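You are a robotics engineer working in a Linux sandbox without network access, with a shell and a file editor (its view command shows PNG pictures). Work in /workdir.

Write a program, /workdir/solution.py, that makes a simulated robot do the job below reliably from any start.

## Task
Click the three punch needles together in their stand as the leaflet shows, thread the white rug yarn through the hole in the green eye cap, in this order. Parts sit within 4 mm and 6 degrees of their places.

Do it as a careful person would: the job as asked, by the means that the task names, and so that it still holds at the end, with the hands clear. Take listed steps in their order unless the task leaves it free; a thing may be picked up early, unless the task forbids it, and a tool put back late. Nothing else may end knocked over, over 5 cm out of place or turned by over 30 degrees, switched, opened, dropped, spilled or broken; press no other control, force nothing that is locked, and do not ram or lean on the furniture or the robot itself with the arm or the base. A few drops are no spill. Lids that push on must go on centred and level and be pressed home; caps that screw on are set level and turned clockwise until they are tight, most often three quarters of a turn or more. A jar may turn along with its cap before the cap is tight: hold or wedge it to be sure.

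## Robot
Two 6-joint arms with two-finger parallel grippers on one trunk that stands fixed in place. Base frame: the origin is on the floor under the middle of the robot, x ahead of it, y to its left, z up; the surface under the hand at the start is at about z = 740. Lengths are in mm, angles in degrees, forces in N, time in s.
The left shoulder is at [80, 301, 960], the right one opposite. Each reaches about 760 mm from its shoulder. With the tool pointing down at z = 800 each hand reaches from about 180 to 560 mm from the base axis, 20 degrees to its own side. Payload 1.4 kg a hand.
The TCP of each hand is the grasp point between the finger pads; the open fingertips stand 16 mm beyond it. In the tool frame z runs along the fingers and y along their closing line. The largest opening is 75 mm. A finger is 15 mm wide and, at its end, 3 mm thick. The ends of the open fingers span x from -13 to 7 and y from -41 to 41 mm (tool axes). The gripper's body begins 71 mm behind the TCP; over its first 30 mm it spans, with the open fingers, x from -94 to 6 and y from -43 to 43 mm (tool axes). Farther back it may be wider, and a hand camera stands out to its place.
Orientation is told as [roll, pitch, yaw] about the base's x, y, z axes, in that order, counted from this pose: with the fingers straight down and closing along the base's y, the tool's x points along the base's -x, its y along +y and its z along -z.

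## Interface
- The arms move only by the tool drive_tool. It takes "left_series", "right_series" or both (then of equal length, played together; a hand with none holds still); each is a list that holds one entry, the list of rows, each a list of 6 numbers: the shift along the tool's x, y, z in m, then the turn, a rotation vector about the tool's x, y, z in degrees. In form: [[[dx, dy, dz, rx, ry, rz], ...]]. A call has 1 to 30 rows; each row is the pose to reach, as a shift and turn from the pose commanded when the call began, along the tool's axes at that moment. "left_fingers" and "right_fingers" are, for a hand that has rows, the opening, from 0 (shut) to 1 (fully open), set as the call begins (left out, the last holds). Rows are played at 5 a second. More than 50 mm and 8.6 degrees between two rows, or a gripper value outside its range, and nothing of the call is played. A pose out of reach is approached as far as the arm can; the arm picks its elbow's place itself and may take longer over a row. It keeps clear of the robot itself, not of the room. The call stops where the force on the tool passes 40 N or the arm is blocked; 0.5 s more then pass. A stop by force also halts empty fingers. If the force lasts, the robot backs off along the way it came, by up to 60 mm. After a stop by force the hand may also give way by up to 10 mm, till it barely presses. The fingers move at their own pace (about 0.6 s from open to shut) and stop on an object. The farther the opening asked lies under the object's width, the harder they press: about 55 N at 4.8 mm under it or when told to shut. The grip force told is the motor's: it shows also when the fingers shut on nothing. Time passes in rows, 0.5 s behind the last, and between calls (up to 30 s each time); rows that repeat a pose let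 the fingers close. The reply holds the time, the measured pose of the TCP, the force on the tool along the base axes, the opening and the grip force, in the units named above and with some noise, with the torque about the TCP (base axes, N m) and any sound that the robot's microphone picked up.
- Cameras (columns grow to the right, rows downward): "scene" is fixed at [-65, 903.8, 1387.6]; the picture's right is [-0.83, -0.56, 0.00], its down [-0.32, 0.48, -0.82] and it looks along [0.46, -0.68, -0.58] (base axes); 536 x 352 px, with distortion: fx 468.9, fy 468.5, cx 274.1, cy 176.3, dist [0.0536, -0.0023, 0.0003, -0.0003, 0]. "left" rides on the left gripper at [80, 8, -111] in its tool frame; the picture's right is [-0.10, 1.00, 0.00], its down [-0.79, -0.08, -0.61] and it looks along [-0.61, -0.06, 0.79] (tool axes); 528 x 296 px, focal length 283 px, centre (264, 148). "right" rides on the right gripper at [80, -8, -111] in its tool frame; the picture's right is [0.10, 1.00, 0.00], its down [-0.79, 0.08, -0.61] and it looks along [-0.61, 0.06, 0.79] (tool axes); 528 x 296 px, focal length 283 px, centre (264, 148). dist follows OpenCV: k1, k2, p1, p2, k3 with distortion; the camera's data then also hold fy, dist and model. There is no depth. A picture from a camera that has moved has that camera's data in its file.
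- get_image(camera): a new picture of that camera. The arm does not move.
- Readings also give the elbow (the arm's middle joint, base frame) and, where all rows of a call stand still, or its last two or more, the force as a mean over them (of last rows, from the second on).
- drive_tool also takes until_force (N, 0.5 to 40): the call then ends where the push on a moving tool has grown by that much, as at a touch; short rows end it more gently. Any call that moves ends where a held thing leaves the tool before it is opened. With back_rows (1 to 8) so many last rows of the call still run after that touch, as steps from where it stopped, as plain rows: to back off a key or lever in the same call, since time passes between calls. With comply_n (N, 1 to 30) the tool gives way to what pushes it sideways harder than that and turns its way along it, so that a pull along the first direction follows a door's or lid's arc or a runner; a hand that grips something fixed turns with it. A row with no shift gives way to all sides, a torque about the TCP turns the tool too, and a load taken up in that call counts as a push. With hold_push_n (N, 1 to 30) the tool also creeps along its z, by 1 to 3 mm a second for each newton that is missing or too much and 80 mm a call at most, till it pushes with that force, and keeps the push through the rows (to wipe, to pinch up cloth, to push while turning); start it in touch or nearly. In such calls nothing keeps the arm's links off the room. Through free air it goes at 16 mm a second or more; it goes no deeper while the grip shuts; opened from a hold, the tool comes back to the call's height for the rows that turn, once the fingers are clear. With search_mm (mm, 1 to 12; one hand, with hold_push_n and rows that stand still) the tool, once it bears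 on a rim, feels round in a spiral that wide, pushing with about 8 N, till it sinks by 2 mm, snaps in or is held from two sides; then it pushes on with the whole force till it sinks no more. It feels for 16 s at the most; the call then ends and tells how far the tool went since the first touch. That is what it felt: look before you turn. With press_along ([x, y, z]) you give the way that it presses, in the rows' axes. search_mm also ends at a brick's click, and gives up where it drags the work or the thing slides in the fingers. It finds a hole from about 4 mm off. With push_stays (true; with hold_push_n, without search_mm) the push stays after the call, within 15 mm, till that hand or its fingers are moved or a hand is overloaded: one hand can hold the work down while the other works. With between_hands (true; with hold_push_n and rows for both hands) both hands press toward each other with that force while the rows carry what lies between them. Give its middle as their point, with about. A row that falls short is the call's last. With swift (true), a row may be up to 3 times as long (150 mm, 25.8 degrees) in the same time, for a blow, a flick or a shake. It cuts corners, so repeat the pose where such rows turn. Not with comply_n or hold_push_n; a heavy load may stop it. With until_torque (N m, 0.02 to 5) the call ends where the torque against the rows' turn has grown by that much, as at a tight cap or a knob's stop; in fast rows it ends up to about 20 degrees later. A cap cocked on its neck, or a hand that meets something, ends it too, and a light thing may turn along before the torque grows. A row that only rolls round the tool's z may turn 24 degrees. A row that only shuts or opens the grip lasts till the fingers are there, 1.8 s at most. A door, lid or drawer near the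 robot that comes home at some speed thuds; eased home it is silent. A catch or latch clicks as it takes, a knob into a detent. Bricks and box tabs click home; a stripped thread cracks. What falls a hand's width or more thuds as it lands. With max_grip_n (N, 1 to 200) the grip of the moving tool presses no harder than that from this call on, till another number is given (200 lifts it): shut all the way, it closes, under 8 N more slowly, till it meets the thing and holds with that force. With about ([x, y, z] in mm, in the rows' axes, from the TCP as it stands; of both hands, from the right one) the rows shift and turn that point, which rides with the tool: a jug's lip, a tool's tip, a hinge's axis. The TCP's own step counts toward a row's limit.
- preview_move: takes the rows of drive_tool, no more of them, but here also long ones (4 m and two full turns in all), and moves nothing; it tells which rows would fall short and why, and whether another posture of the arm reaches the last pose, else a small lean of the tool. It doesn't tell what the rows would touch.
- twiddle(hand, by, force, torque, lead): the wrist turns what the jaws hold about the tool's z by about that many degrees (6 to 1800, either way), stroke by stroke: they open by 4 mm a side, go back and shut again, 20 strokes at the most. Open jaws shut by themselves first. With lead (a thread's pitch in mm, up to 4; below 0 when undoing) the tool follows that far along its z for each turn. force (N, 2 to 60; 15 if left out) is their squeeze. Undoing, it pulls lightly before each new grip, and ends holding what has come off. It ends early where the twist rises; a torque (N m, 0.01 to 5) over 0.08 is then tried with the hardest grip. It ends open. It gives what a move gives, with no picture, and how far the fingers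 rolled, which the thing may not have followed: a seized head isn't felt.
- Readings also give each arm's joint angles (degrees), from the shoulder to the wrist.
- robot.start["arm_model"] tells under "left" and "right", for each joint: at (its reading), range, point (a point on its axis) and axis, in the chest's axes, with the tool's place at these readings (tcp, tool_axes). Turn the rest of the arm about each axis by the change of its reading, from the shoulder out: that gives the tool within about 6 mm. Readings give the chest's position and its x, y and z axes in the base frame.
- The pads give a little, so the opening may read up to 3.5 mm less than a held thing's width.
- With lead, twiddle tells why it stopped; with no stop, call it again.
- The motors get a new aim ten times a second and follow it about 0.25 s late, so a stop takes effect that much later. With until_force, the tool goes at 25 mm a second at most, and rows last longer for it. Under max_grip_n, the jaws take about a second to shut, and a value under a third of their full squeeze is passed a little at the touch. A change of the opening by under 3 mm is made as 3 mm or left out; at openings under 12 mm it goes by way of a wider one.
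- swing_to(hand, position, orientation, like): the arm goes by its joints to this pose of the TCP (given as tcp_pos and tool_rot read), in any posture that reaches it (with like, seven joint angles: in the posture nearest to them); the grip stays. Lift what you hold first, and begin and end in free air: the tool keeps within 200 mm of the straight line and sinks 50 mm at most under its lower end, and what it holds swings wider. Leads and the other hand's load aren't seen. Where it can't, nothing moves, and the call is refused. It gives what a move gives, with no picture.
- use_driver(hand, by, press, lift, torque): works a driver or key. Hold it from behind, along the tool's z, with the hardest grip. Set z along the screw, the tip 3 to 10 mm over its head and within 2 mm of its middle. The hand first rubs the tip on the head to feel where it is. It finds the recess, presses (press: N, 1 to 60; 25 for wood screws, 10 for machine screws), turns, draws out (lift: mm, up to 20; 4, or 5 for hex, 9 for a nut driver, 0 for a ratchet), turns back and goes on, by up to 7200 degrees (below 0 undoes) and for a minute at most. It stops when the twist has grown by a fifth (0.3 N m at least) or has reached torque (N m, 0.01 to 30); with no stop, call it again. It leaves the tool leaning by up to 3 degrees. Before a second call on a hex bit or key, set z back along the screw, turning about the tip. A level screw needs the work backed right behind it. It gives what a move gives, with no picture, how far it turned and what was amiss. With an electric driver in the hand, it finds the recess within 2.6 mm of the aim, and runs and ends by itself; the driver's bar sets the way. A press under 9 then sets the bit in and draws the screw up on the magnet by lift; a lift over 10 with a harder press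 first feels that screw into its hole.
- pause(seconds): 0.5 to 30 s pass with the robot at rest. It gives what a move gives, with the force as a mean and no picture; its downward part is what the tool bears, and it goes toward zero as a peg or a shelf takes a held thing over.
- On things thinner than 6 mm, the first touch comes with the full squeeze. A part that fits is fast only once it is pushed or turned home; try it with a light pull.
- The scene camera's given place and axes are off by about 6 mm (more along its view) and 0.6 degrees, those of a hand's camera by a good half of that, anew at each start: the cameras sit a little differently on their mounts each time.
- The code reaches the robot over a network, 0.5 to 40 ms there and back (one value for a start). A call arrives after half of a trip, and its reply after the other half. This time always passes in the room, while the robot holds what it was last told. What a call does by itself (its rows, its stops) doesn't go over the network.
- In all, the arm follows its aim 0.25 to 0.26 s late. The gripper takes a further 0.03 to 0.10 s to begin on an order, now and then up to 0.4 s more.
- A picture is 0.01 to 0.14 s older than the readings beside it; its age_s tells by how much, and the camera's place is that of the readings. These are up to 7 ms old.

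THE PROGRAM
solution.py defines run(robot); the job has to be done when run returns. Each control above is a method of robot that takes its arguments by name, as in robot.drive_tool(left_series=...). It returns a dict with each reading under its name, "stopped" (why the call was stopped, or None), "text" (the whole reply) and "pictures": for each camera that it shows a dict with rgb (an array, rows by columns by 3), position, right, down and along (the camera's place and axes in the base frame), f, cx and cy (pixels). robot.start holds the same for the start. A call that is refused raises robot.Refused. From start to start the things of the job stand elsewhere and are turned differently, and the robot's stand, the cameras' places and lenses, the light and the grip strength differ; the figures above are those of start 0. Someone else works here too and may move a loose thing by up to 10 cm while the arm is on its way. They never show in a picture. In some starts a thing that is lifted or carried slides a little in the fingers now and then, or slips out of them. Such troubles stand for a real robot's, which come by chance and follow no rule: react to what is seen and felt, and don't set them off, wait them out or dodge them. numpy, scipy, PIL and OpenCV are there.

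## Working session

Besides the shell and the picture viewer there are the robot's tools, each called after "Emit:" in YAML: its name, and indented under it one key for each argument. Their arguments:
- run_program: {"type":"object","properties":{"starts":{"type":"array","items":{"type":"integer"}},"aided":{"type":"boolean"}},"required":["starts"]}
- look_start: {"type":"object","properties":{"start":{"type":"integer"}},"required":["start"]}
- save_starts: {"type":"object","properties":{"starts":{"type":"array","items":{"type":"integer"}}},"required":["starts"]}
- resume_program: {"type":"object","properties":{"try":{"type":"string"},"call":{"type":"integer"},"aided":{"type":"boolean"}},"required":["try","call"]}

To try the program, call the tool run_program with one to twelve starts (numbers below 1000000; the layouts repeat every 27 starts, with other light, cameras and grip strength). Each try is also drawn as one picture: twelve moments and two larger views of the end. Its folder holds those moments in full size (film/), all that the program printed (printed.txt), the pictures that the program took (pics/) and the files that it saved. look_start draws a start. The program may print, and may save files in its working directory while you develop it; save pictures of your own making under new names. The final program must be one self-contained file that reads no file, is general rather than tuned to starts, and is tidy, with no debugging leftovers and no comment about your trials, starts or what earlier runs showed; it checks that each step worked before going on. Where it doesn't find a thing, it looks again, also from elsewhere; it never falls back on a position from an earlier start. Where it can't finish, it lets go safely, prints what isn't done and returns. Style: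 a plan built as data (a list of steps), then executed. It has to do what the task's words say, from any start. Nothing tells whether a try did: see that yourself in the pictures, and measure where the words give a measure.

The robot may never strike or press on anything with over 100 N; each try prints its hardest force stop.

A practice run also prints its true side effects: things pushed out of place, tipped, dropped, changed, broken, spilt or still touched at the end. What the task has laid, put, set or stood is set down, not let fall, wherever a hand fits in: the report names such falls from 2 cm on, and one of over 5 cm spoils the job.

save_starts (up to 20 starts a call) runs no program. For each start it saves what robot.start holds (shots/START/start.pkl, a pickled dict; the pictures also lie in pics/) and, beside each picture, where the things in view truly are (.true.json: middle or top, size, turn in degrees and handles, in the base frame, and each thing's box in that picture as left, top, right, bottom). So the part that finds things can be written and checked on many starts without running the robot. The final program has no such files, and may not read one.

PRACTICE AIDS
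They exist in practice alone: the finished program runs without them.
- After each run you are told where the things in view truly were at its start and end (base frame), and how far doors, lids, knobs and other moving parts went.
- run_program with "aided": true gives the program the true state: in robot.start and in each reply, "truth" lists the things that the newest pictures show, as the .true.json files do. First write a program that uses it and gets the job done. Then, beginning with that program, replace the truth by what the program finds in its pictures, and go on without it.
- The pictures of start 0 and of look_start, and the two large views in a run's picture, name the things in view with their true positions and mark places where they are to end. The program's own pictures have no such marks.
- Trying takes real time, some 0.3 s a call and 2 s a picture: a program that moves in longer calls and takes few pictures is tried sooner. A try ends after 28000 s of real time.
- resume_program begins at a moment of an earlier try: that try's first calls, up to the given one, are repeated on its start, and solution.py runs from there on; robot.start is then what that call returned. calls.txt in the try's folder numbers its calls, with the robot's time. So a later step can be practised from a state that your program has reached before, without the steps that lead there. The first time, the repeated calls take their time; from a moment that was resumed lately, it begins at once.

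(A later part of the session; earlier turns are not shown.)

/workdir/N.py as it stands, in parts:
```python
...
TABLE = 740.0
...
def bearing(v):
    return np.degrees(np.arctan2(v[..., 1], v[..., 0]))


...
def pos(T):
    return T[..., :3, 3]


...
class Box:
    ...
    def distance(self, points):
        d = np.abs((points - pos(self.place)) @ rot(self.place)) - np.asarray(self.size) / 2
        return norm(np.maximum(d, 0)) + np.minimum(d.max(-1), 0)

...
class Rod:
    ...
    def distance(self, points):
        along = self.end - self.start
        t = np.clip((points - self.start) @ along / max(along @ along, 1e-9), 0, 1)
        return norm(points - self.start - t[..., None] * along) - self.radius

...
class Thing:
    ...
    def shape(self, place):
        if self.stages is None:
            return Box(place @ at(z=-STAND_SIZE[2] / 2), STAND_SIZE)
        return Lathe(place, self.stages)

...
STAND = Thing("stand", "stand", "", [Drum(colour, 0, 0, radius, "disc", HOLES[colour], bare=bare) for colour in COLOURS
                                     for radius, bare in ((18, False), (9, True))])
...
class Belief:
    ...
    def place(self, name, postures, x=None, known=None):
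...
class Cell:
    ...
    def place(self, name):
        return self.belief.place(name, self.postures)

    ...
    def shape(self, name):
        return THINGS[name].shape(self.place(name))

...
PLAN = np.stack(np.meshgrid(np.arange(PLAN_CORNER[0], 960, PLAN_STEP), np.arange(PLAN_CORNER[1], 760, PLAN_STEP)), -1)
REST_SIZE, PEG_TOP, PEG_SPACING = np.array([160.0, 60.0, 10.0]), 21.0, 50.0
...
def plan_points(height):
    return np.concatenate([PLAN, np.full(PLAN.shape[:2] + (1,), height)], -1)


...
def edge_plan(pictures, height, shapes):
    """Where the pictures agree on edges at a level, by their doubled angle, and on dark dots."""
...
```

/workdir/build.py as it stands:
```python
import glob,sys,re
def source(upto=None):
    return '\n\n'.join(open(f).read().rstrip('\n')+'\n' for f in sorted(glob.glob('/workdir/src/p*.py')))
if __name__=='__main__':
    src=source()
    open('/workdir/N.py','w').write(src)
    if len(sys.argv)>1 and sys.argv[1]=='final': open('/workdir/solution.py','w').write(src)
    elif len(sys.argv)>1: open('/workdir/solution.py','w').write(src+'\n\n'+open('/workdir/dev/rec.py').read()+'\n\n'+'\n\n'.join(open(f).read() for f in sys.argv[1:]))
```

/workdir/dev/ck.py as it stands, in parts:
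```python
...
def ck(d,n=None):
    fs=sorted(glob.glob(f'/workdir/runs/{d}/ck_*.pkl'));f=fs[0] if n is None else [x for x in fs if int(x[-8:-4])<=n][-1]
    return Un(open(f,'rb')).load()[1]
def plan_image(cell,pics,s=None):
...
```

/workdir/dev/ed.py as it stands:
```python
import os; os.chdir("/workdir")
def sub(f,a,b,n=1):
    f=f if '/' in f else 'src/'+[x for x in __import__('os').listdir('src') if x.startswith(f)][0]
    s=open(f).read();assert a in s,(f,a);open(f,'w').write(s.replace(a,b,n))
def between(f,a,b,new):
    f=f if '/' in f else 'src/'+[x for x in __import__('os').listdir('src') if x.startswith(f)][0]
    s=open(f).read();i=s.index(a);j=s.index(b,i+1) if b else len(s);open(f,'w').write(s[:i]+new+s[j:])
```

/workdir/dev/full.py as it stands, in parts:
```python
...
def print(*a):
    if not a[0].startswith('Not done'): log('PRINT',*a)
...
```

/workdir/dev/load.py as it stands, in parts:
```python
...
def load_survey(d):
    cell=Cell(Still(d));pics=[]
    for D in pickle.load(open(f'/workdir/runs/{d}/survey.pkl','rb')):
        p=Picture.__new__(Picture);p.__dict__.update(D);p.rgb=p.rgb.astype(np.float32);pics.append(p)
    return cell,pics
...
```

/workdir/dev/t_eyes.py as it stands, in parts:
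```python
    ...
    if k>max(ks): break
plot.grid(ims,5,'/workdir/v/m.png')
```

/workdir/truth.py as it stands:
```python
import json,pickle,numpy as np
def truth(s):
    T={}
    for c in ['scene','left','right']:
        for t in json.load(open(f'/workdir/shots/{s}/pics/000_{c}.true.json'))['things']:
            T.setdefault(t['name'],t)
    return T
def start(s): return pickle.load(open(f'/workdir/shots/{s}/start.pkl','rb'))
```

```bash
cd /workdir && cat src/p8_a_furniture.py; cat dev/t_find.py
```

```text
# ---------------------------------------------------------------- the furniture, seen in plan

PLAN_STEP, PLAN_CORNER = 2.5, np.array([180.0, -520.0])
PLAN = np.stack(np.meshgrid(np.arange(PLAN_CORNER[0], 960, PLAN_STEP), np.arange(PLAN_CORNER[1], 760, PLAN_STEP)), -1)
REST_SIZE, PEG_TOP, PEG_SPACING = np.array([160.0, 60.0, 10.0]), 21.0, 50.0
SKEIN_SIZE = np.array([147.0, 78.0, 70.0])
LEAFLET_WIDTH, LEAFLET_LENGTH, LEAFLET_LEAN = 420.0, 328.0, 36.0


def plan_points(height):
    return np.concatenate([PLAN, np.full(PLAN.shape[:2] + (1,), height)], -1)


def in_plan(picture, image, height, shapes=()):
    """An image of a picture laid onto a level, and how much each cell of it counts."""
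    points = plan_points(height)
    coarse = points[1::3, 1::3]
    seen = picture.shows(coarse, 3)
    seen[seen] = ~hidden_by(shapes, pos(picture.place), coarse[seen])
    way = pos(picture.place) - coarse
    weight = cv2.erode(seen.astype(np.float32), np.ones((3, 3))) * np.clip(350 * way[..., 2] / norm(way) ** 2, 0, 1) ** 3
    return lookup(image, picture.project(points)), cv2.resize(weight.astype(np.float32), PLAN.shape[1::-1])


def paleness(picture):
    """From 0 for wood to 1 for what is white or grey."""
    rgb = cv2.GaussianBlur(picture.rgb, (0, 0), 1.0)
    warmth = (rgb[..., 0] - rgb[..., 2]) / (rgb.max(-1) + 25)
    wood = np.percentile(warmth[rgb.max(-1) > 90], 80)
    return np.clip(2.2 - 3 * warmth / max(wood, 0.25), 0, 1) * np.clip(rgb.max(-1) / 30 - 2, 0, 1)


def pale_plan(pictures, height):
    """From -1 where some picture shows wood to 1 where all show something pale; 0 where none shows anything."""
    total = weights = 0
    for picture in pictures:
        pale, weight = in_plan(picture, paleness(picture), height)
        weight = weight * (2.5 - 1.5 * pale)
        total, weights = total + weight * (2 * pale - 1), weights + weight
    return total / (weights + 0.02)


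def edge_plan(pictures, height, shapes):
    """Where the pictures agree on edges at a level, by their doubled angle, and on dark dots."""
    total = weights = 0
    for picture in pictures:
        shade, weight = in_plan(picture, np.log(picture.rgb[..., 1] + 15), height, shapes)
        gx, gy = (cv2.Sobel(shade, cv2.CV_32F, k, 1 - k, scale=1 / 4) for k in (1, 0))
        power = gx**2 + gy**2 + 0.15**2
        dots = np.clip(cv2.morphologyEx(shade, cv2.MORPH_BLACKHAT, np.ones((5, 5))), 0, 1)
        total = total + weight[..., None] * np.dstack([(gx**2 - gy**2) / power, 2 * gx * gy / power, dots])
        weights = weights + weight[..., None]
    return cv2.GaussianBlur(total / (weights + 0.15), (0, 0), 0.7)


def polish(score, start, sizes, rng):
    """Climb from start to better values by random steps; score rates many values at once."""
    best = np.array(start, float)
    for scale in (1, 0.7, 0.5, 0.3, 0.2):
        trials = best + rng.normal(size=(40, len(best))) * sizes * scale * (np.arange(40) > 0)[:, None]
        scores = score(trials)
        best = trials[scores.argmax()]
    return best, scores.max()


def match_plan(maps, points, weights, yaws, rng, allowed=True):
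    """The level pose at which a pattern of points, with weights(yaw) for each map, fits best, and its score."""
    reach = int(norm(points).max() / PLAN_STEP) + 2
    best = (-math.inf,)
    for yaw in yaws:
        kernel = np.zeros((2 * reach + 1, 2 * reach + 1, maps.shape[2]), np.float32)
        columns, rows = np.round(points @ about(2, yaw)[:2, :2].T / PLAN_STEP).astype(int).T + reach
        np.add.at(kernel, (rows, columns), weights(yaw))
        fit = sum(cv2.filter2D(maps[..., k], -1, kernel[..., k], borderType=cv2.BORDER_CONSTANT)
                  for k in range(maps.shape[2])) * allowed
        best = max(best, (fit.max(), *PLAN.reshape(-1, 2)[fit.argmax()], yaw))

    def score(trials):
        spots = points @ np.swapaxes(about(2, trials[:, 2])[:, :2, :2], 1, 2) + trials[:, None, :2]
        values = lookup(maps, (spots - PLAN_CORNER) / PLAN_STEP).reshape(len(trials), len(points), -1)
        return np.sum(values * weights(best[3]), (1, 2))

    (x, y, yaw), fit = polish(score, best[1:], [2, 2, 1.5], rng)
    return pose(about(2, yaw), [x, y, TABLE]), fit


def spot_leaflet(pictures, rng):
    """The middle of the leaflet's foot, with x pointing behind it: pale inside its corners, wood outside."""
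    across, back = (grid.ravel() for grid in np.meshgrid(np.arange(-235.0, 236, 5), np.arange(-27.5, 30, 5)))
    inside = (back > 0) & (np.abs(across) < LEAFLET_WIDTH / 2)
    weight = np.where(inside, 1, -1) * np.where(np.abs(np.abs(across) - LEAFLET_WIDTH / 2) < 26, 3, 1) / (8 + np.abs(back))
    return match_plan(pale_plan(pictures, TABLE)[..., None], np.column_stack([back, across]),
                      lambda yaw: weight[:, None] / np.abs(weight).sum(), range(-60, 61, 3), rng, PLAN[..., 0] > 450)


def leaflet_shapes(foot):
    sheet = foot @ pose(about(1, LEAFLET_LEAN), np.zeros(3))
    return [Box(sheet @ at(15, 0, LEAFLET_LENGTH / 2), np.array([36, LEAFLET_WIDTH + 16, LEAFLET_LENGTH + 12])),
            Box(foot @ at(205, 0, 0), np.array([400, LEAFLET_WIDTH + 16, 40]))]


def mark_border(cell, spots):
    """Other people's things stand farther left than any spot where one of the job has been: low at first, then higher."""
    cell.border = max(cell.border, *np.array(spots)[:, 1])
    cell.furniture["beyond"] = [Box(at(650, cell.border + gap + 200, TABLE), np.array([600, 400, 2 * height]))
                                for gap, height in ((62, 56), (110, 110))]


def spot_board(pictures, size, dotted, shapes, rng):
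    """A wooden board by the edges of its top and the row of dots on it."""
    sides = [(np.linspace(-length / 2, length / 2, int(length / 3)), side * width / 2, k)
             for k, (length, width) in enumerate((size[:2], size[1::-1])) for side in (-1, 1)]
    rim = np.array([((a, b), (b, a))[k] + (90 * (1 - k),) for run, b, k in sides for a in run])
    dots = np.array([(x, 0) for x in (-PEG_SPACING, 0, PEG_SPACING)])

    def weights(yaw):
        edges = heading(2 * (rim[:, 2] + yaw)) * (1 + (rim[:, 2:] == 0))
        return np.vstack([edges / np.sum(norm(edges)), np.tile([0, 0, dotted / 3], (3, 1))])

    allowed = np.min([shape.distance(plan_points(TABLE + 5)) for shape in shapes], 0) > 15
    maps = edge_plan(pictures, TABLE + size[2], shapes)
    return match_plan(maps, np.vstack([rim[:, :2], dots]), weights, range(0, 180, 3), rng, allowed)


def spot_skein(pictures, shapes, rng):
    """The skein by its plan at half its height: pale inside, wood round it."""
    pale = np.minimum(pale_plan(pictures, TABLE + 35), pale_plan(pictures, TABLE + 50))
    length, width, _ = SKEIN_SIZE
    points = np.array(list(itertools.product(np.arange(-100.0, 101, 5), repeat=2)))
    out = np.hypot(np.maximum(np.abs(points[:, 0]) - (length - width) / 2, 0), points[:, 1]) - width / 2
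    inside, outside = points[out < -3], points[(out > 5) & (out < 25)]
    weights = np.concatenate([np.full((len(some), 1), sign / len(some)) for some, sign in ((inside, 0.5), (outside, -0.5))])
    allowed = np.min([shape.distance(plan_points(TABLE + 35)) for shape in shapes], 0) > 25
    return match_plan(pale[..., None], np.vstack([inside, outside]), lambda yaw: weights, range(0, 180, 10), rng, allowed)


def spot_furniture(cell, pictures):
    """Find what the arms must keep off."""
    furniture, solid = {}, [STAND.shape(cell.place("stand"))]
    foot, fit = spot_leaflet(pictures, cell.rng)
    furniture["leaflet"] = leaflet_shapes(foot)
    solid += furniture["leaflet"]
    place, fit1 = spot_skein(pictures, solid, cell.rng)
    furniture["skein"] = [Box(place @ at(z=SKEIN_SIZE[2] / 2), SKEIN_SIZE + 6)]
    solid += furniture["skein"]
    place, fit2 = spot_board(pictures, BLOCK_SIZE, 1.0, solid, cell.rng)
    furniture["point block"] = [Box(place @ at(z=BLOCK_SIZE[2] / 2), BLOCK_SIZE + [2, 2, 0])]
    solid += furniture["point block"]
    place, fit3 = spot_board(pictures, REST_SIZE, 0.0, solid, cell.rng)
    furniture["handle rest"] = [Box(place @ at(z=REST_SIZE[2] / 2), REST_SIZE + [2, 2, 0])]
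    furniture["handle rest"] += [Rod(carry(place, [x, 0, 0]), carry(place, [x, 0, PEG_TOP - 5]), 6)
                                 for x in (-PEG_SPACING, 0, PEG_SPACING)]
    cell.fits = fit, fit1, fit2, fit3
    return furniture
from load import *
import plot
def one(d):
    s=int(d.split('start')[1])%27;cell,pics=load_survey(d);t=time.time()
    try: views=calibrate(cell,pics)
    except Trouble as e: return f'{d} {e}'
    T=TR.truth(s);out=[f'{d} {time.time()-t:.0f}s']
    for p,f in views: p.found=f
    off=centre_of('stand',cell.place('stand'))-T['needle stand']['centre']
    for n in THINGS:
        if tname(n) not in T: out.append(n+(' ok?' if n in cell.known() else ' MISSING?'));continue
        if n not in cell.known(): out.append(n+' MISSING');continue
        P=cell.place(n);e=centre_of(n,P)-T[tname(n)]['centre']-off*[1,1,0];tl=angle_between(P[:3,2],UP)-T[tname(n)]['tilt']
        if norm(e)>3 or abs(tl)>4: out.append(f"{n}{np.round(e,1).tolist()} t{tl:.0f} v{sum(n in f for _,f in views)}")
    for n in ('point block','handle rest','skein'):
        k=n.replace('skein','rug wool skein')
        if k not in T: continue
        B=cell.furniture[n][0].place
        e=(pos(B)-off-T[k]['centre'])[:2];y=wrap(bearing(B[:3,0])-T[k]['yaw'],180)
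        if norm(e)>4 or abs(y)>3: out.append(f'{n} {e.round()} yaw {y:.0f}')
    out.append(str(np.round(cell.fits,2)))
    plot.grid([draw(cell,p,scale=1) for p in pics],3,f'/workdir/v/f{s}.png')
    cell.robot=None
    for a in cell.arms.values(): a.robot=None
    pickle.dump(cell,open(f'/workdir/runs/{d}/cell.pkl','wb'))
    return ' | '.join(out)
if __name__=='__main__':
    from multiprocessing import Pool
    for o in Pool(2).imap(one,[a.split('/')[-1] for a in sys.argv[1:]]): print(o)
```

View /workdir/shots/9/pics/000_scene.png

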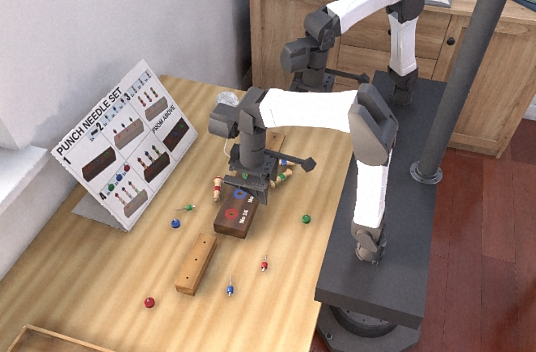

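```bash
cd /workdir/dev && export OMP_NUM_THREADS=1 OPENBLAS_NUM_THREADS=1 && cat > t_block.py <<'EOF'
from ck import *
from load import load_survey
import sys
d=sys.argv[1]
cell=ck(d)
print({n:[(pos(b.place).round(),round(bearing(b.place[:3,0]))) for b in s if isinstance(b,Box)][:1] for n,s in cell.furniture.items()},cell.fits)
c2,pics=load_survey(d)
im=plan_image(cell,pics)
solid=[STAND.shape(cell.place('stand'))]+cell.furniture['leaflet']+cell.furniture['skein']
m=edge_plan(pics,TABLE+40,solid)
e=np.dstack([np.hypot(m[...,0],m[...,1])*255,m[...,2]*255,m[...,2]*0]).clip(0,255).astype(np.uint8)
e=cv2.resize(e,None,fx=1.5,fy=1.5);e=np.ascontiguousarray(np.rot90(e[::-1],1))
cv2.imwrite('/workdir/v/m.png',np.vstack([im,e]))
EOF
python3 t_block.py 034_start9; python3 -c "
import sys;sys.path.insert(0,'/workdir')
from truth import *
import numpy as np
for k in ('point block','handle rest','rug wool skein','needle stand'):
    P=np.array([truth(s)[k]['centre'] for s in range(27) if k in truth(s)]);print(k,len(P),P.min(0),P.max(0))
"
```

```text
{'leaflet': [(array([812., 139., 864.]), -4)], 'skein': [(array([ 621., -185.,  775.]), 117)], 'point block': [(array([177., 423., 760.]), 91)], 'handle rest': [(array([436., -60., 745.]), 90)], 'beyond': [(array([650., 798., 740.]), 0)]} (np.float64(0.9159542419904864), np.float64(0.964440759574205), np.float64(0.6787786755584723), np.float64(0.39478122765418666))
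point block 26 [429. 240. 760.] [588. 505. 760.]
handle rest 27 [ 408. -200.  750.] [531.  50. 750.]
rug wool skein 15 [ 335. -369.  773.] [702. -24. 777.]
needle stand 27 [342.  63. 763.] [546. 335. 763.]
```

View /workdir/v/m.png

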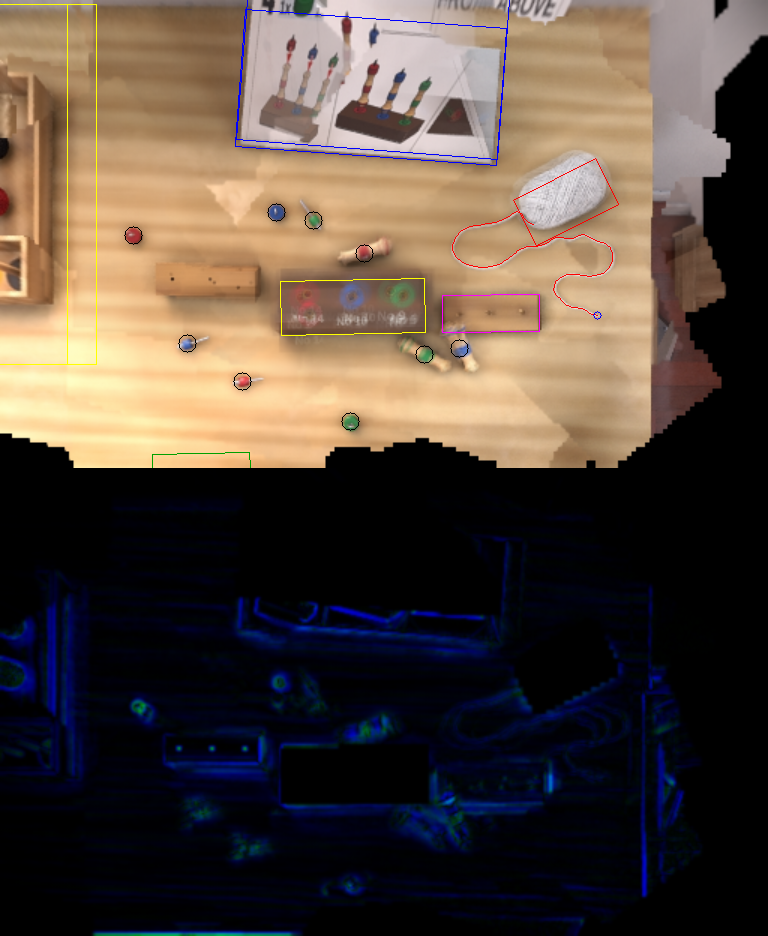

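```bash
cd /workdir && cat > /tmp/e2.py <<'EOF'
import sys; sys.path.insert(0,'/workdir/dev')
from ed import *
sub('p8_a','''    allowed = np.min([shape.distance(plan_points(TABLE + 5)) for shape in shapes], 0) > 15
''','''    allowed = INLAND & (np.min([shape.distance(plan_points(TABLE + 5)) for shape in shapes], 0) > 15)
''')
sub('p8_a','REST_SIZE, PEG_TOP','INLAND = np.all((PLAN > [280, -300]) & (PLAN < [760, 590]), -1)  # clear of the edges of the table\nREST_SIZE, PEG_TOP')
EOF
python3 /tmp/e2.py && python3 build.py && cd dev && export OMP_NUM_THREADS=1 OPENBLAS_NUM_THREADS=1 && python3 t_find.py $(ls -d ../runs/03[2-4]_start*/survey.pkl | xargs -n1 dirname) 2>&1 | cut -c1-220
```

```text
033_start1 21s | blue point MISSING | blue handle[3.1, -0.9, 0.6] t-7 v6 | [0.82 0.78 0.66 0.32]
033_start18 24s | skein [-5.  1.] yaw 1 | [0.85 0.94 0.65 0.36]
033_start2 25s | [0.87 0.92 0.49 0.37]
033_start4 21s | [0.88 0.95 0.59 0.36]
033_start7 22s | green point[-0.2, 2.4, -0.2] t6 v8 | [0.89 0.96 0.57 0.32]
033_start9 23s | skein [-5. -0.] yaw 3 | [0.92 0.96 0.56 0.37]
034_start1 20s | blue point MISSING | blue handle MISSING | [0.83 0.72 0.72 0.33]
034_start2 21s | [0.85 0.89 0.55 0.38]
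034_start9 23s | skein [-5. -1.] yaw 2 | [0.92 0.96 0.56 0.39]
```

```bash
cd /workdir/dev && grep -v "^ *fingers\|checkpoint" ../runs/034_start9/log.txt | cut -c1-170 | sed -n 28,80p; cat calls.py
```

```text
    >confirm_part blue point [call 59]
      look 23 l found 1 missed [] blue point: 70/71 moved 0.1 err [0.6 1.5 0.1] tilt 90/90 yaw -161 z 748
      look 24 l found 1 missed [] blue point: 63/70 moved 0.0 err [0.6 1.5 0.1] tilt 90/90 yaw -161 z 748
      >note_parts blue point [call 63]
   direct left 65 270.0 0.22
  >pick blue point left p65 r270 s0.22 w15.5 o34 d6.1 k0.0 [call 63]
    >close_on blue point left p65 r270 s0.22 w15.5 o34 d6.1 k0.0 [call 63]
      look 25 l found 3 missed [] blue point: 72/72 moved 0.3 err [0.7 2.  0.2] tilt 90/90 yaw -161 z 748
      look 26 l found 1 missed [] blue point: 62/70 moved 0.0 err [0.8 2.  0.1] tilt 90/90 yaw -161 z 748
    look 27 l found 3 missed [] blue point: 42/45 moved 0.8 err [0.4 2.1 0.1] tilt 89/90 yaw -161 z 795
  >seat blue point [call 73]
    look 28 l found 4 missed [] blue point: 20/26 moved 1.9 err [-0.7  0.1  0.3] tilt 1/2 yaw 3 z 836
    look 29 r found 3 missed ['green point', 'blue cap'] blue point: 18/21 moved 1.1 err [-0.7  0.2 -0.1] tilt 3/2 yaw 2 z 823
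    look 30 l found 2 missed [] blue point: 11/20 moved 0.2 err [-0.6  0.3 -0. ] tilt 3/2 yaw 2 z 823
    look 31 r found 3 missed ['green point', 'blue cap'] blue point: 21/24 moved 1.0 err [-0.8  0.2  0.5] tilt 0/1 yaw 2 z 818
    look 32 l found 2 missed [] blue point: 14/24 moved 1.4 err [-0.8 -1.1  1. ] tilt 0/1 yaw 2 z 818
    look 33 r found 3 missed ['blue cap'] blue point: 19/21 moved 0.2 err [-0.9  0.3  0.8] tilt 1/1 yaw 3 z 815
    look 34 l found 2 missed [] blue point: 16/24 moved 1.3 err [-0.9 -0.9  1.2] tilt 1/1 yaw 3 z 815
    look 35 l found 2 missed [] blue point: 14/19 moved 1.4 err [-0.7 -0.9  0.5] tilt 0/0 yaw 3 z 829
    look 36 r found 6 missed [] blue point: 18/21 moved 0.2 err [-0.9  0.1  0.9] tilt 1/0 yaw 3 z 824
    look 37 l found 2 missed [] blue point: 15/23 moved 1.0 err [-0.8 -0.8  1.2] tilt 1/0 yaw 3 z 824
    look 38 r found 6 missed [] blue point: 19/21 moved 0.8 err [-0.8  0.1  0.8] tilt 1/0 yaw 3 z 824
    look 39 l found 2 missed [] blue point: 16/25 moved 0.3 err [-1.1 -0.1  0.9] tilt 0/0 yaw 3 z 824
    look 40 r found 6 missed [] blue point: 21/24 moved 1.4 err [-1.6 -0.1  0.9] tilt 3/2 yaw 3 z 817
    look 41 l found 2 missed [] blue point: 18/26 moved 1.1 err [-1.3 -1.1  1.2] tilt 3/2 yaw 3 z 817
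    look 42 r found 6 missed [] blue point: 21/24 moved 0.7 err [-1.1 -0.3 -0.2] tilt 0/1 yaw 3 z 817
    look 43 l found 2 missed [] blue point: 18/23 moved 1.0 err [-1.  -1.1  0.5] tilt 0/1 yaw 3 z 817
    look 44 l found 2 missed ['green handle'] blue point: 22/25 moved 1.3 err [-1.2 -0.8  0.3] tilt 0/2 yaw 2 z 828
    look 45 r found 5 missed [] blue point: 19/22 moved 0.2 err [-0.6  0.1  0.4] tilt 2/2 yaw 3 z 826
    look 46 l found 2 missed [] blue point: 16/24 moved 0.2 err [-0.7  0.   0.5] tilt 2/2 yaw 3 z 826
    look 47 r found 5 missed [] blue point: 21/24 moved 0.3 err [-0.7 -0.1  0.3] tilt 4/2 yaw 3 z 826
    look 48 l found 2 missed [] blue point: 17/25 moved 0.4 err [-0.3  0.1  0.5] tilt 3/2 yaw 3 z 826
    look 49 r found 5 missed [] blue point: 19/21 moved 0.3 err [-0.7 -0.   0.9] tilt 2/1 yaw 3 z 817
    look 50 l found 2 missed [] blue point: 13/26 moved 0.1 err [-0.6  0.   0.9] tilt 2/1 yaw 3 z 817
    look 51 r found 5 missed [] blue point: 19/21 moved 0.4 err [-0.1  1.2  0.8] tilt 3/2 yaw 4 z 815
    look 52 l found 0 missed ['stand', 'blue point'] blue point: - moved 0.8 err [0.  0.5 1.3] tilt 3/2 yaw 4 z 815
    TROUBLE the blue point does not go on
  TROUBLE the blue point does not go on
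PRINT Could not put the blue point in its place: the blue point does not go on
>recover [call 158]
  >put_aside blue point [call 161]
    >lay_down blue point [call 161]
      look 53 l found 2 missed [] blue point: 41/49 moved 1.5 err [-0.3  1.3  0.1] tilt 90/85 yaw -169 z 800
>set_in_place blue point [call 170]
  >locate blue point [call 170]
    >confirm_part blue point [call 170]
      look 54 l found 4 missed [] blue point: 67/71 moved 2.9 err [0.4 1.4 0.3] tilt 90/90 yaw -169 z 748
      look 55 l found 3 missed [] blue point: 49/69 moved 0.1 err [0.5 1.4 0.4] tilt 90/90 yaw -169 z 748
      >note_parts blue point [call 174]
   direct left 60 270.0 1.2
  >pick blue point left p60 r270 s1.20 w15.5 o34 d6.1 k0.0 [call 174]
    >close_on blue point left p60 r270 s1.20 w15.5 o34 d6.1 k0.0 [call 174]
      look 56 l found 4 missed [] blue point: 70/72 moved 0.2 err [0.6 1.4 0.4] tilt 91/90 yaw -169 z 748
from load import *
d,hand,a,b=sys.argv[1],sys.argv[2],int(sys.argv[3]),int(sys.argv[4])
for i,(n,kw,r) in enumerate(records(d)):
    if a<=i<=b and n=='drive_tool' and hand+'_series' in kw: print(i,np.shape(kw[hand+'_series'])[1],r[hand+'_tcp_pos'],r[hand+'_tool_rot'],r.get(hand+'_mean force') or r[hand+'_ft_force'],r[hand+'_finger_gap'],np.delete(r[hand+'_joint angles'],2).round().astype(int),r.get('heard') or '')
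```

```bash
cd /workdir/dev && python3 calls.py 034_start9 left 73 158 | cut -c1-150; grep -n "needle stand\|blue" ../runs/034_start9/*.txt | head -5 | cut -c1-200; python3 -c "
import sys;sys.path.insert(0,'/workdir')
from truth import *
print(truth(9)['needle stand'])"
```

```text
74 30 [381.5, 329.8, 865.9] [-29.9, -28.1, -34.3] [-0.5, -0.4, 0.7] 14.6 [-18  29  99  63  51 -64] 
75 11 [447.9, 179.2, 855.0] [-2.1, -65.1, -86.9] [3.2, 2.4, -0.1] 14.6 [ -2  36 100  46  25 -91] 
77 4 [449.6, 181.3, 841.5] [-0.3, -65.5, -88.5] [-1.7, -0.2, 1.3] 14.6 [ -2  38 101  43  25 -92] 
81 1 [449.2, 183.8, 836.2] [0.2, -68.1, -88.5] [-4.7, -3.5, 1.2] 14.6 [ -3  40 101  43  22 -94] 
82 1 [447.9, 180.5, 834.8] [-3.2, -68.1, -85.3] [-3.2, 0.6, -0.2] 14.6 [ -3  40 101  43  22 -93] 
83 1 [450.0, 179.5, 834.9] [1.3, -68.4, -90.3] [-4.8, -1.9, 1.8] 14.6 [ -3  40 100  43  22 -94] 
84 1 [450.6, 179.6, 835.0] [0.9, -68.4, -89.6] [0.8, 0.7, 0.1] 14.6 [ -3  40 100  43  22 -94] 
85 1 [450.4, 179.3, 835.1] [-2.1, -68.4, -86.2] [0.4, 1.5, -0.1] 14.6 [ -3  40 100  42  22 -92] 
86 1 [450.0, 178.8, 835.3] [-3.7, -68.6, -84.6] [0.9, 0.7, 0.5] 14.6 [ -3  40 100  42  21 -92] 
87 1 [450.7, 178.9, 835.1] [-3.8, -68.3, -84.4] [3.3, 2.9, -0.9] 14.6 [ -2  40 101  42  22 -91] 
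88 1 [446.5, 179.7, 834.3] [-3.9, -67.8, -85.0] [1.0, -0.2, -1.9] 14.6 [ -3  40 100  44  22 -93] 
89 1 [452.1, 180.4, 837.7] [-0.4, -67.7, -88.3] [-0.5, -1.3, -1.6] 14.6 [ -3  40 100  44  22 -93] 
90 1 [451.0, 180.0, 839.1] [1.0, -68.0, -89.8] [4.9, 1.3, -1.2] 14.6 [ -3  40 100  44  22 -94] 
91 1 [448.2, 179.5, 836.5] [-2.0, -68.1, -86.9] [-3.0, -0.6, 0.8] 14.6 [ -2  40 100  44  22 -94] 
94 1 [447.9, 181.2, 833.0] [-1.2, -67.0, -87.9] [-0.7, -0.9, -0.1] 14.6 [ -2  40 100  44  23 -94] 
95 1 [448.6, 182.8, 834.1] [-0.7, -67.8, -87.9] [1.5, 0.9, 0.5] 14.6 [ -3  40 101  43  22 -94] 
96 1 [450.4, 183.1, 833.7] [-1.7, -67.9, -86.3] [-2.8, -2.3, 1.0] 14.6 [ -3  40 101  42  22 -92] 
97 1 [451.0, 182.3, 835.0] [-1.5, -68.5, -86.4] [-0.7, -1.1, 0.9] 14.6 [ -3  40 101  42  22 -92] 
98 1 [449.6, 183.0, 833.8] [-3.4, -68.1, -84.5] [-2.4, -0.8, 0.6] 14.6 [ -3  40 101  42  22 -92] 
99 1 [450.4, 183.1, 833.4] [-2.3, -68.0, -85.6] [-1.6, -0.5, 1.3] 14.6 [ -3  40 101  42  22 -92] 
102 1 [450.9, 183.5, 832.9] [-1.8, -67.8, -86.2] [0.8, -0.3, 0.9] 14.6 [ -3  40 101  42  22 -92] 
103 1 [449.0, 183.6, 833.2] [-4.8, -68.0, -83.0] [-2.5, -1.2, 0.6] 14.6 [ -3  40 101  43  22 -92] 
104 1 [450.2, 182.9, 834.5] [-3.2, -68.4, -84.6] [-0.8, -0.6, 0.4] 14.6 [ -3  40 101  42  22 -92] 
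105 5 [450.7, 180.2, 825.8] [-0.9, -67.3, -87.9] [-2.9, -0.8, 1.8] 14.6 [ -2  41 100  42  23 -93] 
106 6 [449.5, 180.6, 821.0] [-0.6, -67.4, -88.0] [-3.1, -1.0, 8.4] 14.6 [ -2  41 101  40  23 -93] 
107 5 [451.4, 183.6, 847.8] [-1.0, -67.5, -87.5] [-0.6, -0.9, -1.1] 14.6 [ -3  38  99  46  23 -94] 
109 3 [449.1, 184.2, 842.8] [-1.2, -67.5, -87.1] [-2.8, -1.1, 1.0] 14.6 [ -3  39 100  45  23 -94] 
115 1 [451.4, 183.7, 834.7] [0.7, -68.1, -89.0] [-3.2, -1.7, 1.5] 14.6 [ -3  40 100  43  22 -94] 
116 1 [450.8, 183.0, 834.7] [-3.5, -68.4, -84.5] [0.0, -0.1, 0.9] 14.6 [ -3  40 100  43  22 -92] 
117 1 [450.7, 182.0, 835.8] [-3.0, -68.9, -85.0] [-0.7, -0.1, 2.1] 14.6 [ -3  40 100  43  21 -93] 
120 1 [449.8, 182.0, 834.2] [-3.2, -65.7, -85.4] [1.1, 1.9, -2.7] 14.6 [ -2  39 100  43  24 -91] 
121 1 [449.4, 179.9, 838.6] [-0.7, -66.4, -88.2] [6.5, 2.7, -3.1] 14.6 [ -2  39 100  44  24 -93] 
122 1 [447.0, 179.5, 837.3] [-0.6, -66.7, -88.8] [-4.4, -2.7, 1.4] 14.6 [ -2  39 100  44  23 -94] 
123 1 [449.3, 179.7, 834.8] [-1.8, -66.1, -87.1] [3.2, 2.0, 0.4] 14.6 [ -2  39 100  43  24 -92] 
126 1 [448.9, 180.2, 833.4] [-1.6, -65.5, -87.5] [-2.3, -1.2, 0.3] 14.6 [ -2  39 100  43  24 -92] 
127 1 [448.6, 180.4, 832.0] [-1.0, -65.5, -88.4] [-2.1, -0.8, 1.1] 14.6 [ -2  40 100  43  24 -93] 
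128 1 [450.1, 180.9, 832.9] [-0.3, -65.4, -88.8] [1.4, 1.4, -1.3] 14.6 [ -2  39 100  43  25 -93] 
129 1 [450.4, 180.9, 836.6] [-1.4, -65.3, -87.4] [1.2, -0.3, -1.2] 14.6 [ -2  39 100  43  25 -92] 
130 6 [448.7, 180.5, 826.0] [-1.3, -65.6, -87.4] [-0.1, -0.2, 1.2] 14.6 [ -2  40 101  41  24 -92] 
131 6 [448.5, 179.9, 816.2] [-0.6, -65.6, -88.0] [-2.2, 0.3, 4.7] 14.6 [ -2  41 102  38  24 -91] 
132 3 [448.2, 180.0, 816.0] [-0.2, -65.6, -88.6] [-4.2, -1.1, 6.1] 14.6 [ -2  41 102  39  24 -92] 
133 3 [449.7, 180.0, 816.1] [-1.9, -65.6, -86.6] [-1.3, 0.1, 7.2] 14.6 [ -2  41 102  38  24 -91] 
134 6 [448.9, 181.0, 846.5] [-1.7, -65.4, -87.4] [-0.5, -0.5, -2.5] 14.6 [ -2  38 100  46  25 -92] 
136 3 [452.2, 183.0, 844.5] [1.0, -65.6, -89.5] [0.7, -0.6, 1.0] 14.6 [ -2  38 100  44  24 -92] 
142 1 [448.8, 183.4, 834.1] [-3.0, -67.4, -85.3] [-0.2, -0.3, 1.7] 14.6 [ -3  40 100  44  23 -93] 
143 1 [447.9, 182.5, 833.6] [-2.5, -68.1, -85.8] [-4.7, -3.6, 1.6] 14.6 [ -3  40 101  43  22 -93] 
144 1 [448.8, 182.6, 834.6] [-5.1, -68.3, -82.8] [-4.0, -2.7, 1.5] 14.6 [ -3  40 101  43  22 -92] 
145 1 [450.3, 182.2, 835.5] [-3.0, -68.6, -85.1] [-2.6, -1.0, 1.3] 14.6 [ -3  40 100  43  22 -93] 
148 1 [450.5, 182.7, 835.5] [-5.5, -68.5, -82.2] [-2.9, -2.2, 1.3] 14.6 [ -3  40 100  43  21 -91] 
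149 1 [448.0, 181.8, 834.9] [-3.7, -69.0, -84.5] [1.2, -0.3, 0.7] 14.6 [ -3  40 101  43  21 -93] 
150 1 [447.2, 181.9, 833.7] [-2.9, -69.0, -85.4] [-0.4, -1.4, 1.3] 14.6 [ -3  40 101  43  21 -93] 
151 1 [449.5, 181.0, 833.5] [-3.6, -69.0, -84.3] [-0.7, 0.6, 1.4] 14.6 [ -3  40 101  42  21 -92] 
154 1 [450.8, 182.8, 835.5] [-1.0, -72.1, -86.3] [-1.3, -2.1, 1.5] 14.6 [ -4  41 101  42  18 -94] 
155 1 [449.4, 183.4, 833.1] [-5.1, -71.6, -82.0] [-1.7, -1.2, 1.7] 14.6 [ -4  41 101  42  18 -93] 
156 5 [449.7, 181.7, 833.0] [-8.1, -71.5, -80.1] [-5.5, -1.4, 6.2] 14.6 [ -4  43  99  46  18 -95] 
157 3 [448.7, 181.6, 833.1] [-7.2, -71.6, -81.3] [-4.6, 0.3, 8.2] 14.6 [ -4  43  99  47  18 -96] 
158 4 [450.8, 181.2, 847.0] [-3.3, -71.7, -85.4] [-0.1, 0.1, -2.0] 14.6 [ -4  41  98  49  18 -97] 
../runs/034_start9/log.txt:33:>set_in_place blue point [call 59]
../runs/034_start9/log.txt:34:  >locate blue point [call 59]
../runs/034_start9/log.txt:35:    >confirm_part blue point [call 59]
../runs/034_start9/log.txt:36:      look 23 l found 1 missed [] blue point: 70/71 moved 0.1 err [0.6 1.5 0.1] tilt 90/90 yaw -161 z 748
../runs/034_start9/log.txt:37:      look 24 l found 1 missed [] blue point: 63/70 moved 0.0 err [0.6 1.5 0.1] tilt 90/90 yaw -161 z 748
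{'name': 'needle stand', 'centre': [437.0, 170.0, 763.0], 'size': [240.0, 90.0, 46.0], 'yaw': -89.0, 'tilt': 0, 'foot_top_z': [740.0, 786.0], 'box': [213, 171, 259, 239]}
```

```bash
cd /workdir
python3 build.py && python3 build.py dev/trace.py dev/full.py
```

```text
(no output)
```

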